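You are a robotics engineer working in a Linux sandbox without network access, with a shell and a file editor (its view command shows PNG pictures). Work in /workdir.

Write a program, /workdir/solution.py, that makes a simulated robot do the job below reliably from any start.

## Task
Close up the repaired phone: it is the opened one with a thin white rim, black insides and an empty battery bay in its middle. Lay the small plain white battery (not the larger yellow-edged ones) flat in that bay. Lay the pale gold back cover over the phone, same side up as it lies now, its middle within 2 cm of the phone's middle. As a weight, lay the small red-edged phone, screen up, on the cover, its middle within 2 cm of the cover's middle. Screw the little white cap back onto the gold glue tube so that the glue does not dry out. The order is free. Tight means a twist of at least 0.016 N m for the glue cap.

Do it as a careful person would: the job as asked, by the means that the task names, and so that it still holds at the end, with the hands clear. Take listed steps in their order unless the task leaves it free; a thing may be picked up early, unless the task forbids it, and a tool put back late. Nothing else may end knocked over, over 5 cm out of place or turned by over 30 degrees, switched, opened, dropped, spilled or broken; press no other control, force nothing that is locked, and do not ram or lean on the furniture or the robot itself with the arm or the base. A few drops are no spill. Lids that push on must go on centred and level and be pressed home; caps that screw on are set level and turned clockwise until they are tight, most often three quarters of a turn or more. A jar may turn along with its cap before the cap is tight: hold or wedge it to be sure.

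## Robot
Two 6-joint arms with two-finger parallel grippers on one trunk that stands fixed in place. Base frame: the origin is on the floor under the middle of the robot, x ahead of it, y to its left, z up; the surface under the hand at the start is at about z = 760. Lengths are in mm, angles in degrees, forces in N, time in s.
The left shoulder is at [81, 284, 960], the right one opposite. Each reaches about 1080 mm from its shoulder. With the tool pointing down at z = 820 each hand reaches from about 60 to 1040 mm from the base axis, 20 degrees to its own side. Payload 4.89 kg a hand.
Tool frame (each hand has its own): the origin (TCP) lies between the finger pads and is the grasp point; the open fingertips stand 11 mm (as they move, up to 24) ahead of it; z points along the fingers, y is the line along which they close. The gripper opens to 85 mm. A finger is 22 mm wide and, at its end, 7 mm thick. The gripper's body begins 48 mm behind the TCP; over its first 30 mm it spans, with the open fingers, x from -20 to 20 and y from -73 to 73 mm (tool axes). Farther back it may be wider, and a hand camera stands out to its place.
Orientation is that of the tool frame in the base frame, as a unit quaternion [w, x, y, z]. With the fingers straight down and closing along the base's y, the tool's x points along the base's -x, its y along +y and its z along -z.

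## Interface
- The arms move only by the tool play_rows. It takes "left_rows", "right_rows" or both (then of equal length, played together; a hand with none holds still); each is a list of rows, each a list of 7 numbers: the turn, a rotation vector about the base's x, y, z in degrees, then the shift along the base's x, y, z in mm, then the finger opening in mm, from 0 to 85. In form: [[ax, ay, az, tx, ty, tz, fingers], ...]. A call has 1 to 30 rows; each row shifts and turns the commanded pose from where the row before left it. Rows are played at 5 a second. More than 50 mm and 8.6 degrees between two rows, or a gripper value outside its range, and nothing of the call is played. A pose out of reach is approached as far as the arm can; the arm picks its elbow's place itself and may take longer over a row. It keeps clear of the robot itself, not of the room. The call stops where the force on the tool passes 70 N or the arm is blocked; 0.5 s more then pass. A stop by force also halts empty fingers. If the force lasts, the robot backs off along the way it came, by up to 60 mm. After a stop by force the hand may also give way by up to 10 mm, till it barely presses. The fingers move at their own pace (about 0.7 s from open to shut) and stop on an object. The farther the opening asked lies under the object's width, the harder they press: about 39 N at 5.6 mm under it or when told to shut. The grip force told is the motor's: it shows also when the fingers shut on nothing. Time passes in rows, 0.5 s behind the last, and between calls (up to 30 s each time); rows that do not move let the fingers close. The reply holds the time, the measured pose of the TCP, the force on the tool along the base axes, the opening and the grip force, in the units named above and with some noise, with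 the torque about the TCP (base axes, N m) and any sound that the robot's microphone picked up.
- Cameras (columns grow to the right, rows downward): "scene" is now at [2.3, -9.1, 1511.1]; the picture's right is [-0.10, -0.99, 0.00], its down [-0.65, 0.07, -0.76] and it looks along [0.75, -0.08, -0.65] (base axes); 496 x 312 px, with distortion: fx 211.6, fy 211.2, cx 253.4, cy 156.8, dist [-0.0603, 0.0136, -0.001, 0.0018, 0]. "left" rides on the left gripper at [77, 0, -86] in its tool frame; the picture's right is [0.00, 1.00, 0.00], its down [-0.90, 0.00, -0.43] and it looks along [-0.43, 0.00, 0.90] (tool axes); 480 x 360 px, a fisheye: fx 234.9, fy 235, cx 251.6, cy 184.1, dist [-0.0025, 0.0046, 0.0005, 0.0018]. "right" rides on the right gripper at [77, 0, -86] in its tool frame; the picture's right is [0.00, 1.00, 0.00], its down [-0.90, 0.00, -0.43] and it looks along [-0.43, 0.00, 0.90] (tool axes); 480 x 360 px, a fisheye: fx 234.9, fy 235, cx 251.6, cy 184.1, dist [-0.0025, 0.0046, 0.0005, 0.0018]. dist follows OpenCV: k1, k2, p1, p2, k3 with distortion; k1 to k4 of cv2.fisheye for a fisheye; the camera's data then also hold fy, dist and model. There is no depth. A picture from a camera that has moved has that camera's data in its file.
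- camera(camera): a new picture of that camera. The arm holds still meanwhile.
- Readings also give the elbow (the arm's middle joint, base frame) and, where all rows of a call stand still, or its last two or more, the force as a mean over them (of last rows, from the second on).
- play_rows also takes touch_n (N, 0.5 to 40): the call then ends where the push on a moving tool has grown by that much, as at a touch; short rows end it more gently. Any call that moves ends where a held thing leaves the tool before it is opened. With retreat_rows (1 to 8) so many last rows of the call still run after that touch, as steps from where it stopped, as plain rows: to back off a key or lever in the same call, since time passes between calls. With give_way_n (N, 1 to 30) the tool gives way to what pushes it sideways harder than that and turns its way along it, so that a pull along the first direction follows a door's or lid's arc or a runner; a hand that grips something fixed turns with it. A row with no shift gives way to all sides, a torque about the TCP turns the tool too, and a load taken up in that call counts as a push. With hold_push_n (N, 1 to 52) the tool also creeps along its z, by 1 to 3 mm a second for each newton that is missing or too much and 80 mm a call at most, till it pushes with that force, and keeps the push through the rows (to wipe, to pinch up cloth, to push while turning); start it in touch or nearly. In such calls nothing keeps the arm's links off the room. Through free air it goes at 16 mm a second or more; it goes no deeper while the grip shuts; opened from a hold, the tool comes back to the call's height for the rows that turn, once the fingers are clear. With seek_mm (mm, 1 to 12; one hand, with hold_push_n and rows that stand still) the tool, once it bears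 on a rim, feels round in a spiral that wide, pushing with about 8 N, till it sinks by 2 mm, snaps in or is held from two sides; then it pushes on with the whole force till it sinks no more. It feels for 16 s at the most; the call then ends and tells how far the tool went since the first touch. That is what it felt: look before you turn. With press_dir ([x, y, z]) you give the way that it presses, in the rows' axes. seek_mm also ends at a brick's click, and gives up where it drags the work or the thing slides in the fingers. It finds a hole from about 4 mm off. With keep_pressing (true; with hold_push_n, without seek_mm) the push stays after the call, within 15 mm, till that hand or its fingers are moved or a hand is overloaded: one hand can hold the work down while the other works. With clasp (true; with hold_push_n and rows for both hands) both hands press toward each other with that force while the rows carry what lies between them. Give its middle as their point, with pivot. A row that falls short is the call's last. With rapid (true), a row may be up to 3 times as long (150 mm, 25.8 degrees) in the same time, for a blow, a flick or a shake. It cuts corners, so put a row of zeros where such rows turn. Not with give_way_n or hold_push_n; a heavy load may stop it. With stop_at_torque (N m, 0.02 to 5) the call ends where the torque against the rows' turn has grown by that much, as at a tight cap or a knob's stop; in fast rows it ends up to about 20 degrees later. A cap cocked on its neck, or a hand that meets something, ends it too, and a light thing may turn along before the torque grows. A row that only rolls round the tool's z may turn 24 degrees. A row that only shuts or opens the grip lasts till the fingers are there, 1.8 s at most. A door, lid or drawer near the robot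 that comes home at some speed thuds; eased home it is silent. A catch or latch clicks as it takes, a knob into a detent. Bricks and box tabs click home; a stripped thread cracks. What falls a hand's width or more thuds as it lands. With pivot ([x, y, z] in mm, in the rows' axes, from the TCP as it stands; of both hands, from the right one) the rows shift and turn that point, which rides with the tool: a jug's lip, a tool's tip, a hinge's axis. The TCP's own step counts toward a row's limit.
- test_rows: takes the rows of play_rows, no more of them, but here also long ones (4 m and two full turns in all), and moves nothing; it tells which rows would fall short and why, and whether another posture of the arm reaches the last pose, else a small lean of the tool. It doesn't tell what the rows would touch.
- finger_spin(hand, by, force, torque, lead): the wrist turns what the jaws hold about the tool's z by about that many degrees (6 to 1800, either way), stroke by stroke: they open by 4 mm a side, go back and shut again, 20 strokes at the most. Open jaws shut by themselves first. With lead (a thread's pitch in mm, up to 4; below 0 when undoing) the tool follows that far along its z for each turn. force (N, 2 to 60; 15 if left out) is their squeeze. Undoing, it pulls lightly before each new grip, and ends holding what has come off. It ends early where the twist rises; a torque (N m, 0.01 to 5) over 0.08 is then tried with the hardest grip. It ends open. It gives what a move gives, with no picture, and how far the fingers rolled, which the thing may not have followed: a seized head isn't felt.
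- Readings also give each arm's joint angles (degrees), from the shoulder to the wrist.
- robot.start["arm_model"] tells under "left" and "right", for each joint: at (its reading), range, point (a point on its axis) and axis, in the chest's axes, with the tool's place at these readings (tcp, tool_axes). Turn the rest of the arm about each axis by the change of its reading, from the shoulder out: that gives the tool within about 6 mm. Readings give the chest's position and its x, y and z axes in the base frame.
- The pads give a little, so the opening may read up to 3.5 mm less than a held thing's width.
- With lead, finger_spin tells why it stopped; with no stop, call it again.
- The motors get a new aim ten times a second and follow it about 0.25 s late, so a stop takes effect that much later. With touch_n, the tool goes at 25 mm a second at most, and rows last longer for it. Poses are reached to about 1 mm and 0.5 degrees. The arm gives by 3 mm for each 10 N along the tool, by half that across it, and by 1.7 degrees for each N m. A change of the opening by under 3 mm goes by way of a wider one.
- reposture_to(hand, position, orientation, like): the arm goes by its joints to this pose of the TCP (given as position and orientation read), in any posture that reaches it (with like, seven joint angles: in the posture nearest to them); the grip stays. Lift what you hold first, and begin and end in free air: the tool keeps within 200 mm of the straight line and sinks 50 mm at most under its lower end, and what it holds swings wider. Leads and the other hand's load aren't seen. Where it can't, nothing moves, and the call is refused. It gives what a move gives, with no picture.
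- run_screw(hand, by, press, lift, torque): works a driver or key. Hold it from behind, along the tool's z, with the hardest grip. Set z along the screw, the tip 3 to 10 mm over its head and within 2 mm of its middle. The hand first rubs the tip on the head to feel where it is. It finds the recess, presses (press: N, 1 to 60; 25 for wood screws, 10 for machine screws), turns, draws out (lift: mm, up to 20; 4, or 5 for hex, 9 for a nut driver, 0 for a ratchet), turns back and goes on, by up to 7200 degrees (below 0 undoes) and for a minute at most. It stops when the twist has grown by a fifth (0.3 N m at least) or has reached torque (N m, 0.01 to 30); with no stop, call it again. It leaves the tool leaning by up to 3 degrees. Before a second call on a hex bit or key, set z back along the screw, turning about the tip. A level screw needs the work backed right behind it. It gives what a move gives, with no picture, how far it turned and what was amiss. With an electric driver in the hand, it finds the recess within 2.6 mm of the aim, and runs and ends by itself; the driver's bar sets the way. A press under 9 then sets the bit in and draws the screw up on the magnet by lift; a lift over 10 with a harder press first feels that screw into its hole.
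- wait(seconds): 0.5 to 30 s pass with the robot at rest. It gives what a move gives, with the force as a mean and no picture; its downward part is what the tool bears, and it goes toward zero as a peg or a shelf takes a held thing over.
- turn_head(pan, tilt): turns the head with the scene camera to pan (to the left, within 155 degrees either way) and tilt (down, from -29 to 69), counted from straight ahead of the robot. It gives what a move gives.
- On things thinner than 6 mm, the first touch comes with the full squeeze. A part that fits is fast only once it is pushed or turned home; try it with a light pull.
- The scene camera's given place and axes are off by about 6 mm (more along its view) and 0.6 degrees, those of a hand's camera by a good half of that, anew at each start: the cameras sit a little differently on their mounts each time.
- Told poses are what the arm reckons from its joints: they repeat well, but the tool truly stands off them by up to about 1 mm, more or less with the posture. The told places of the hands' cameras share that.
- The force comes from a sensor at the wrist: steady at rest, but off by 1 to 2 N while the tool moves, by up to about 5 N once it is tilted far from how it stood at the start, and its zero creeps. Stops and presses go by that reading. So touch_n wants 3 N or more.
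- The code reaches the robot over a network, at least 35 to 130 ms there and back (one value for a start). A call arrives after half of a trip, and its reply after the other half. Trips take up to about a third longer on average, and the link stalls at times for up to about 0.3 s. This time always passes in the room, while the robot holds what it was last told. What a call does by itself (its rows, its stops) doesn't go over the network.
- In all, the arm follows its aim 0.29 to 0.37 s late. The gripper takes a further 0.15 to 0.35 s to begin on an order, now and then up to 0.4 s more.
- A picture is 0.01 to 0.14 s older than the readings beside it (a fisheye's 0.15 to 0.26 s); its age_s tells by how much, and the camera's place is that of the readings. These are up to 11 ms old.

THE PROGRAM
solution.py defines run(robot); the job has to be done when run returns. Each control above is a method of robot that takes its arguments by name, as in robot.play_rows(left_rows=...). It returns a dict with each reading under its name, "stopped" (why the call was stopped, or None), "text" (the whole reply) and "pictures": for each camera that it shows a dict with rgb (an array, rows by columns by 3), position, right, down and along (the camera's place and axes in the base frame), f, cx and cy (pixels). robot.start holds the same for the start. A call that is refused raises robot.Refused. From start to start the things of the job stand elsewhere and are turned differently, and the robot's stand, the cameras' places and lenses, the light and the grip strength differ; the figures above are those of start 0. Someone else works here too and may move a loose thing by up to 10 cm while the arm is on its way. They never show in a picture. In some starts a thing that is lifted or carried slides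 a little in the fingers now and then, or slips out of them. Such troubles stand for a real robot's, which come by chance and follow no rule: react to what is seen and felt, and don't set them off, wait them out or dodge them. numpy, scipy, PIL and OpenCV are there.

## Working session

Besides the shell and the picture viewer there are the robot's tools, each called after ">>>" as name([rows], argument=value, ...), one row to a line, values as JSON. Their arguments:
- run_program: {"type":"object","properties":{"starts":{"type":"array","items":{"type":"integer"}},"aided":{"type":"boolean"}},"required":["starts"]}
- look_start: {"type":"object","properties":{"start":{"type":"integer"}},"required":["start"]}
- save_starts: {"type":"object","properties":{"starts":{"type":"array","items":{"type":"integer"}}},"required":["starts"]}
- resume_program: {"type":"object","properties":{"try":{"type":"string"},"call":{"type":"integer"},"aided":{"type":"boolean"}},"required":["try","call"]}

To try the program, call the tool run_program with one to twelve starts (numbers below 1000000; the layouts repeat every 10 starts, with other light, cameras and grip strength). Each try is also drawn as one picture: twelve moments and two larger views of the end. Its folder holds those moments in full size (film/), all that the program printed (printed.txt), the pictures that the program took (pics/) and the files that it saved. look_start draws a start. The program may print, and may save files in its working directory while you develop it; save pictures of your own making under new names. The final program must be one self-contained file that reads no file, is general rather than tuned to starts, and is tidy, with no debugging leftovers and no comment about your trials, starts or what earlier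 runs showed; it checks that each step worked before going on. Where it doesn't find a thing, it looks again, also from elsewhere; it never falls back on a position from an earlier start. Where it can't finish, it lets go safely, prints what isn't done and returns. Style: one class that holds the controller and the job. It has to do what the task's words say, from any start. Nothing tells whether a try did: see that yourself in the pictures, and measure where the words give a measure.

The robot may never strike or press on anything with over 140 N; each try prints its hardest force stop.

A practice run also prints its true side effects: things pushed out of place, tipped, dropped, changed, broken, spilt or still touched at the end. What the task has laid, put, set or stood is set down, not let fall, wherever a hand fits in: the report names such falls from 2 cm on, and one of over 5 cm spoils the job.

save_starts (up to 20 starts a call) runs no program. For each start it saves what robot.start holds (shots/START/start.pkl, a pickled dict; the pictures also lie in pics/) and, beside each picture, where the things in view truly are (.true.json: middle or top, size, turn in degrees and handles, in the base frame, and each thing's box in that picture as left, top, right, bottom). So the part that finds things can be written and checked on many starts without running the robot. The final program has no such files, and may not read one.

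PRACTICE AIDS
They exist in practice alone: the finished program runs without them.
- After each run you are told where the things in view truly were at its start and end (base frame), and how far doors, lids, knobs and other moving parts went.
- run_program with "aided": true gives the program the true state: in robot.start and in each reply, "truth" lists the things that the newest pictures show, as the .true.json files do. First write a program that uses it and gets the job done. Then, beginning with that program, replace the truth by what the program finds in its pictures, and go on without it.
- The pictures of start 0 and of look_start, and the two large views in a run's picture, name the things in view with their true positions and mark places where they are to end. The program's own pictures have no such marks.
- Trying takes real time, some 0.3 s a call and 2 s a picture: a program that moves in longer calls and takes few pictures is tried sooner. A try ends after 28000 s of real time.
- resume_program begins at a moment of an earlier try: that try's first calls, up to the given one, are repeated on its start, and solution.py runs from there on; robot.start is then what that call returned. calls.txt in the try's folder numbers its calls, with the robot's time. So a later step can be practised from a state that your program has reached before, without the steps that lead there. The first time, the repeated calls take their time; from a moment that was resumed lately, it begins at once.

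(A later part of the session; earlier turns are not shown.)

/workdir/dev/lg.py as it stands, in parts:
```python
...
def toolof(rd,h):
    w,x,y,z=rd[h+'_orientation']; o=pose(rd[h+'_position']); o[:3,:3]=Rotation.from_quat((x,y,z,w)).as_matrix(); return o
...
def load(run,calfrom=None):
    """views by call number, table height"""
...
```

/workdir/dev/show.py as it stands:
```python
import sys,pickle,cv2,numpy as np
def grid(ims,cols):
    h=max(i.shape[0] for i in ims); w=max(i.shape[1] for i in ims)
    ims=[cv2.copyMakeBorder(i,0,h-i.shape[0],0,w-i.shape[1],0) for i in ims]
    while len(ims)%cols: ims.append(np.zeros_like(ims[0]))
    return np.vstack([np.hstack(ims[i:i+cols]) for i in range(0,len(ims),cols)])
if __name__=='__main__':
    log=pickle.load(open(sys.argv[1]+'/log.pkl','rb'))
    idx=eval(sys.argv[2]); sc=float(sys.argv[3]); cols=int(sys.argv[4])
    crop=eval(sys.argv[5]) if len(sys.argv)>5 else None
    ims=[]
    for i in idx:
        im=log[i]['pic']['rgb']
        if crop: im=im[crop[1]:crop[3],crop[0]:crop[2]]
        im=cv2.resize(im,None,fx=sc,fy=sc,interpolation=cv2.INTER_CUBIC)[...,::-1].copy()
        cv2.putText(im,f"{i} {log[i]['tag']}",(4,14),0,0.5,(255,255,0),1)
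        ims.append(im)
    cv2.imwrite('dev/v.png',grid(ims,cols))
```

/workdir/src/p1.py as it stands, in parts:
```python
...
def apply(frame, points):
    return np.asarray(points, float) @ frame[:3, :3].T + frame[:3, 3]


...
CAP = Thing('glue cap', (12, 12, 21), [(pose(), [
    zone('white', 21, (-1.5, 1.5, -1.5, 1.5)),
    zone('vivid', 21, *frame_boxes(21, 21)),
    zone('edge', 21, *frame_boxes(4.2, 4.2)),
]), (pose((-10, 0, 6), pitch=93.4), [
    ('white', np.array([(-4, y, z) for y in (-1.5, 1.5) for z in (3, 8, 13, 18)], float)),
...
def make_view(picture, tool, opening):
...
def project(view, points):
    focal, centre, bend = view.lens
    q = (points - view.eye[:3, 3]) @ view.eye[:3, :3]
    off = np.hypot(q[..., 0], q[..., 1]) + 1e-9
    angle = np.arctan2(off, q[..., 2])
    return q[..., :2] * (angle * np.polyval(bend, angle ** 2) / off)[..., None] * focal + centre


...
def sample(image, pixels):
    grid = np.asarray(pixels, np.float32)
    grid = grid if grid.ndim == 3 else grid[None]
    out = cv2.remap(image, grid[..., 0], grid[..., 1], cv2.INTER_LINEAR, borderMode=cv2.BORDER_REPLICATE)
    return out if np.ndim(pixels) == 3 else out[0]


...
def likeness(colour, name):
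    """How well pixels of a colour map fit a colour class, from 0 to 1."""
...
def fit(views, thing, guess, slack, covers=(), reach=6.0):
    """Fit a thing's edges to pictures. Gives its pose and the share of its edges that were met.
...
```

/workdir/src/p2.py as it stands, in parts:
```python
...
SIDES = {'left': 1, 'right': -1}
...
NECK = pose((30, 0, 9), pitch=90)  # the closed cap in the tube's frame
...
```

View /workdir/dev/v.png

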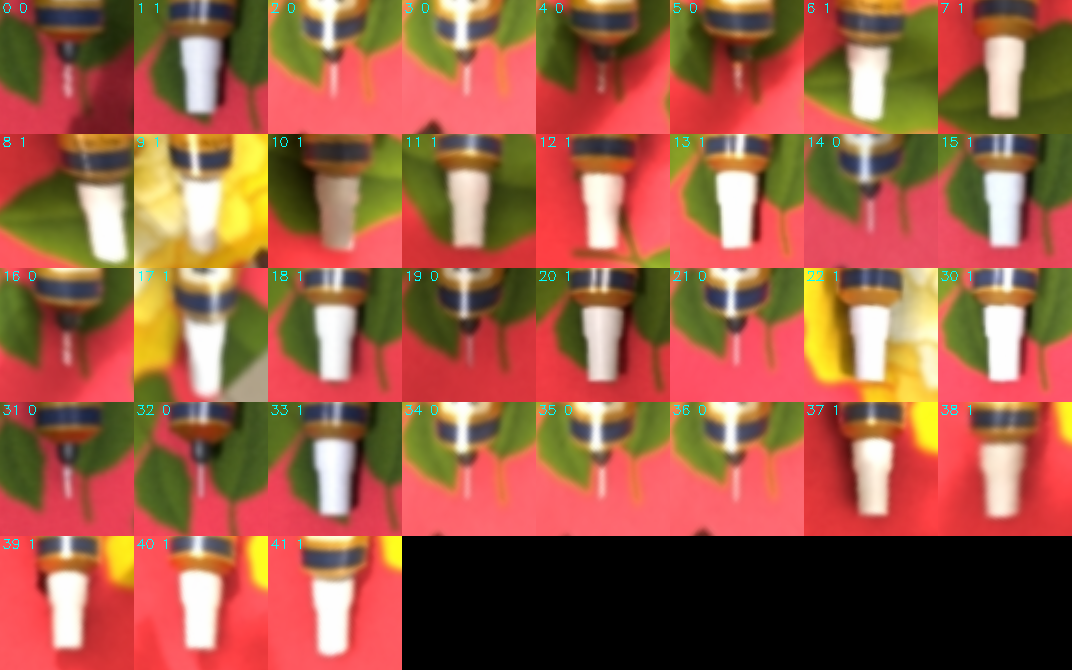

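```bash
cd /workdir/dev && cat > t4.py <<'E'
from lg import *
rows=pickle.load(open('tubes.pkl','rb')); ims=[]
def vs(views): return [make_view(*d[:3])._replace(eye=make_view(*d[:3]).eye@m) for d,m in views]
res=[]
for k,(run,i,views,s,p,capped,t) in enumerate(rows):
    V=vs(views)
    f,met=fit(V,CAP,p@NECK,(2,2,1,3,3,3),reach=3.0)
    pts=apply(f,np.array([(x,y,z) for x in (-2.5,2.5) for y in (-2.5,2.5) for z in (3,7,11,15,19)],float))
    sh=np.mean([likeness(sample(v.colour,project(v,pts)),'pale').mean() for v in V])
    res.append((capped,round(met,2),round(float(sh),2),k))
for c in (0,1): print(c,[r[1:] for r in sorted(res) if r[0]==c])
E
python3 t4.py | sed 's/np.float64//g'
```

```text
0 [((0.25), 0.09, 2), ((0.26), 0.04, 19), ((0.28), 0.03, 16), ((0.28), 0.1, 21), ((0.29), 0.01, 5), ((0.29), 0.04, 31), ((0.31), 0.02, 0), ((0.33), 0.02, 32), ((0.34), 0.06, 36), ((0.35), 0.07, 35), ((0.36), 0.05, 14), ((0.41), 0.0, 4), ((0.41), 0.08, 34), ((0.44), 0.06, 3)]
1 [((0.32), 0.13, 8), ((0.74), 1.0, 13), ((0.75), 1.0, 7), ((0.78), 1.0, 12), ((0.8), 0.99, 9), ((0.8), 1.0, 28), ((0.8), 1.0, 47), ((0.86), 0.89, 1), ((0.86), 1.0, 20), ((0.86), 1.0, 48), ((0.87), 1.0, 40), ((0.88), 1.0, 41), ((0.89), 0.97, 50), ((0.89), 1.0, 11), ((0.9), 1.0, 22), ((0.9), 1.0, 39), ((0.91), 1.0, 45), ((0.92), 0.87, 33), ((0.92), 0.97, 15), ((0.92), 1.0, 6), ((0.92), 1.0, 17), ((0.92), 1.0, 23), ((0.93), 0.98, 37), ((0.93), 1.0, 18), ((0.93), 1.0, 25), ((0.94), 0.88, 10), ((0.94), 0.97, 38), ((0.94), 1.0, 29), ((0.95), 0.98, 43), ((0.95), 1.0, 42), ((0.95), 1.0, 46), ((0.96), 0.96, 49), ((0.96), 1.0, 30), ((0.97), 0.99, 26), ((0.97), 1.0, 44), ((0.99), 1.0, 24), ((0.99), 1.0, 27)]
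```

```bash
cd /workdir/dev && cat > t5.py <<'E'
from lg import *
import glob
for run in sorted(glob.glob('/workdir/runs/01[0456]_*')):
    try: log=pickle.load(open(run+'/log.pkl','rb'))
    except Exception as e: continue
    seq=[]; 
    for i,(n,kw,rep) in enumerate(log):
        if not isinstance(rep,dict) or 'right_opening' not in rep: continue
        t={x['name']:x for x in rep.get('truth') or []}
        for h in SIDES:
            if 8<rep[h+'_opening']<12.5 and rep[h+'_gripper_force']>4 and 'glue cap' in t:
                c=t['glue cap']; T=toolof(rep,h); d=apply(np.linalg.inv(T),c['centre'])
                if np.linalg.norm(d)<30 and T[2,2]<-.99:
                    v=(int(c['tilt']),round(d[0]),round(d[2]))
                    if not seq or seq[-1][1]!=v: seq.append((i,v))
    if seq: print(run[14:],' '.join(f'{i}:{v[0]}/{v[1]}/{v[2]}' for i,v in seq))
    del log
E
python3 t5.py
```

```text
Traceback (most recent call last):
  File "/workdir/dev/t5.py", line 7, in <module>
    for i,(n,kw,rep) in enumerate(log):
          ^^^^^^^^^^
ValueError: too many values to unpack (expected 3)
```

```bash
cd /workdir/dev && sed -i 's/for i,(n,kw,rep) in enumerate(log):/for i,e in enumerate(log):\n        rep=e[-1] if not isinstance(e,dict) else e/' t5.py && python3 t5.py
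```

```text
015_start32 479:3/0/20 482:3/0/19 483:3/0/20 492:3/0/19 496:3/1/20 499:3/0/20 501:5/4/22 502:5/3/23 503:2/3/23 504:6/4/22
015_start33 1057:2/1/20 1058:1/2/21 1059:1/1/21 1060:1/2/21 1068:1/1/21 1070:1/2/21 1108:3/1/21 1186:3/-1/20 1201:3/-1/21 1203:3/-1/20 1206:3/-1/21 1207:3/-1/20 1208:3/-1/21 1209:2/-1/21 1307:2/1/25 1308:15/2/26 1309:14/2/26 1346:4/3/18 1347:10/3/19 1349:7/1/19 1351:7/0/19 1352:6/0/19 1439:1/1/22 1440:4/1/21
015_start34 1462:4/1/20 1463:4/2/20 1464:4/1/20 1466:3/1/20 1478:3/1/19 1479:3/2/19 1481:3/1/20 1484:2/1/20 1485:3/1/20
015_start39 174:4/1/20 175:4/1/19 176:3/1/19 189:3/1/20 190:3/1/19 192:3/2/20 194:3/1/20 197:1/1/20 198:3/1/20 241:1/1/21 242:1/0/23
016_start21 134:2/0/20 135:2/1/20 137:2/0/20 149:1/0/21 150:2/0/20 154:2/0/21 155:2/0/20 156:1/0/20 157:2/0/21 158:2/1/20
016_start27 139:3/0/22 140:4/0/22 141:4/-1/22 145:3/-1/22 154:3/0/22 161:3/1/22 162:1/0/23 163:1/-1/22 386:0/0/22 387:0/-1/21
016_start32 177:4/0/19 178:4/-1/20 179:4/0/20 187:3/0/20 191:3/0/19 231:2/0/20 232:2/0/21 243:2/0/20 244:2/1/20 246:2/0/21 248:2/0/20 250:2/1/20 251:1/0/21 252:0/1/20
016_start33 173:3/1/21 213:3/0/21 214:3/0/20 230:2/0/20 309:4/0/19 310:4/0/20 328:3/0/20 330:4/0/20 331:1/0/20 332:1/0/21
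```

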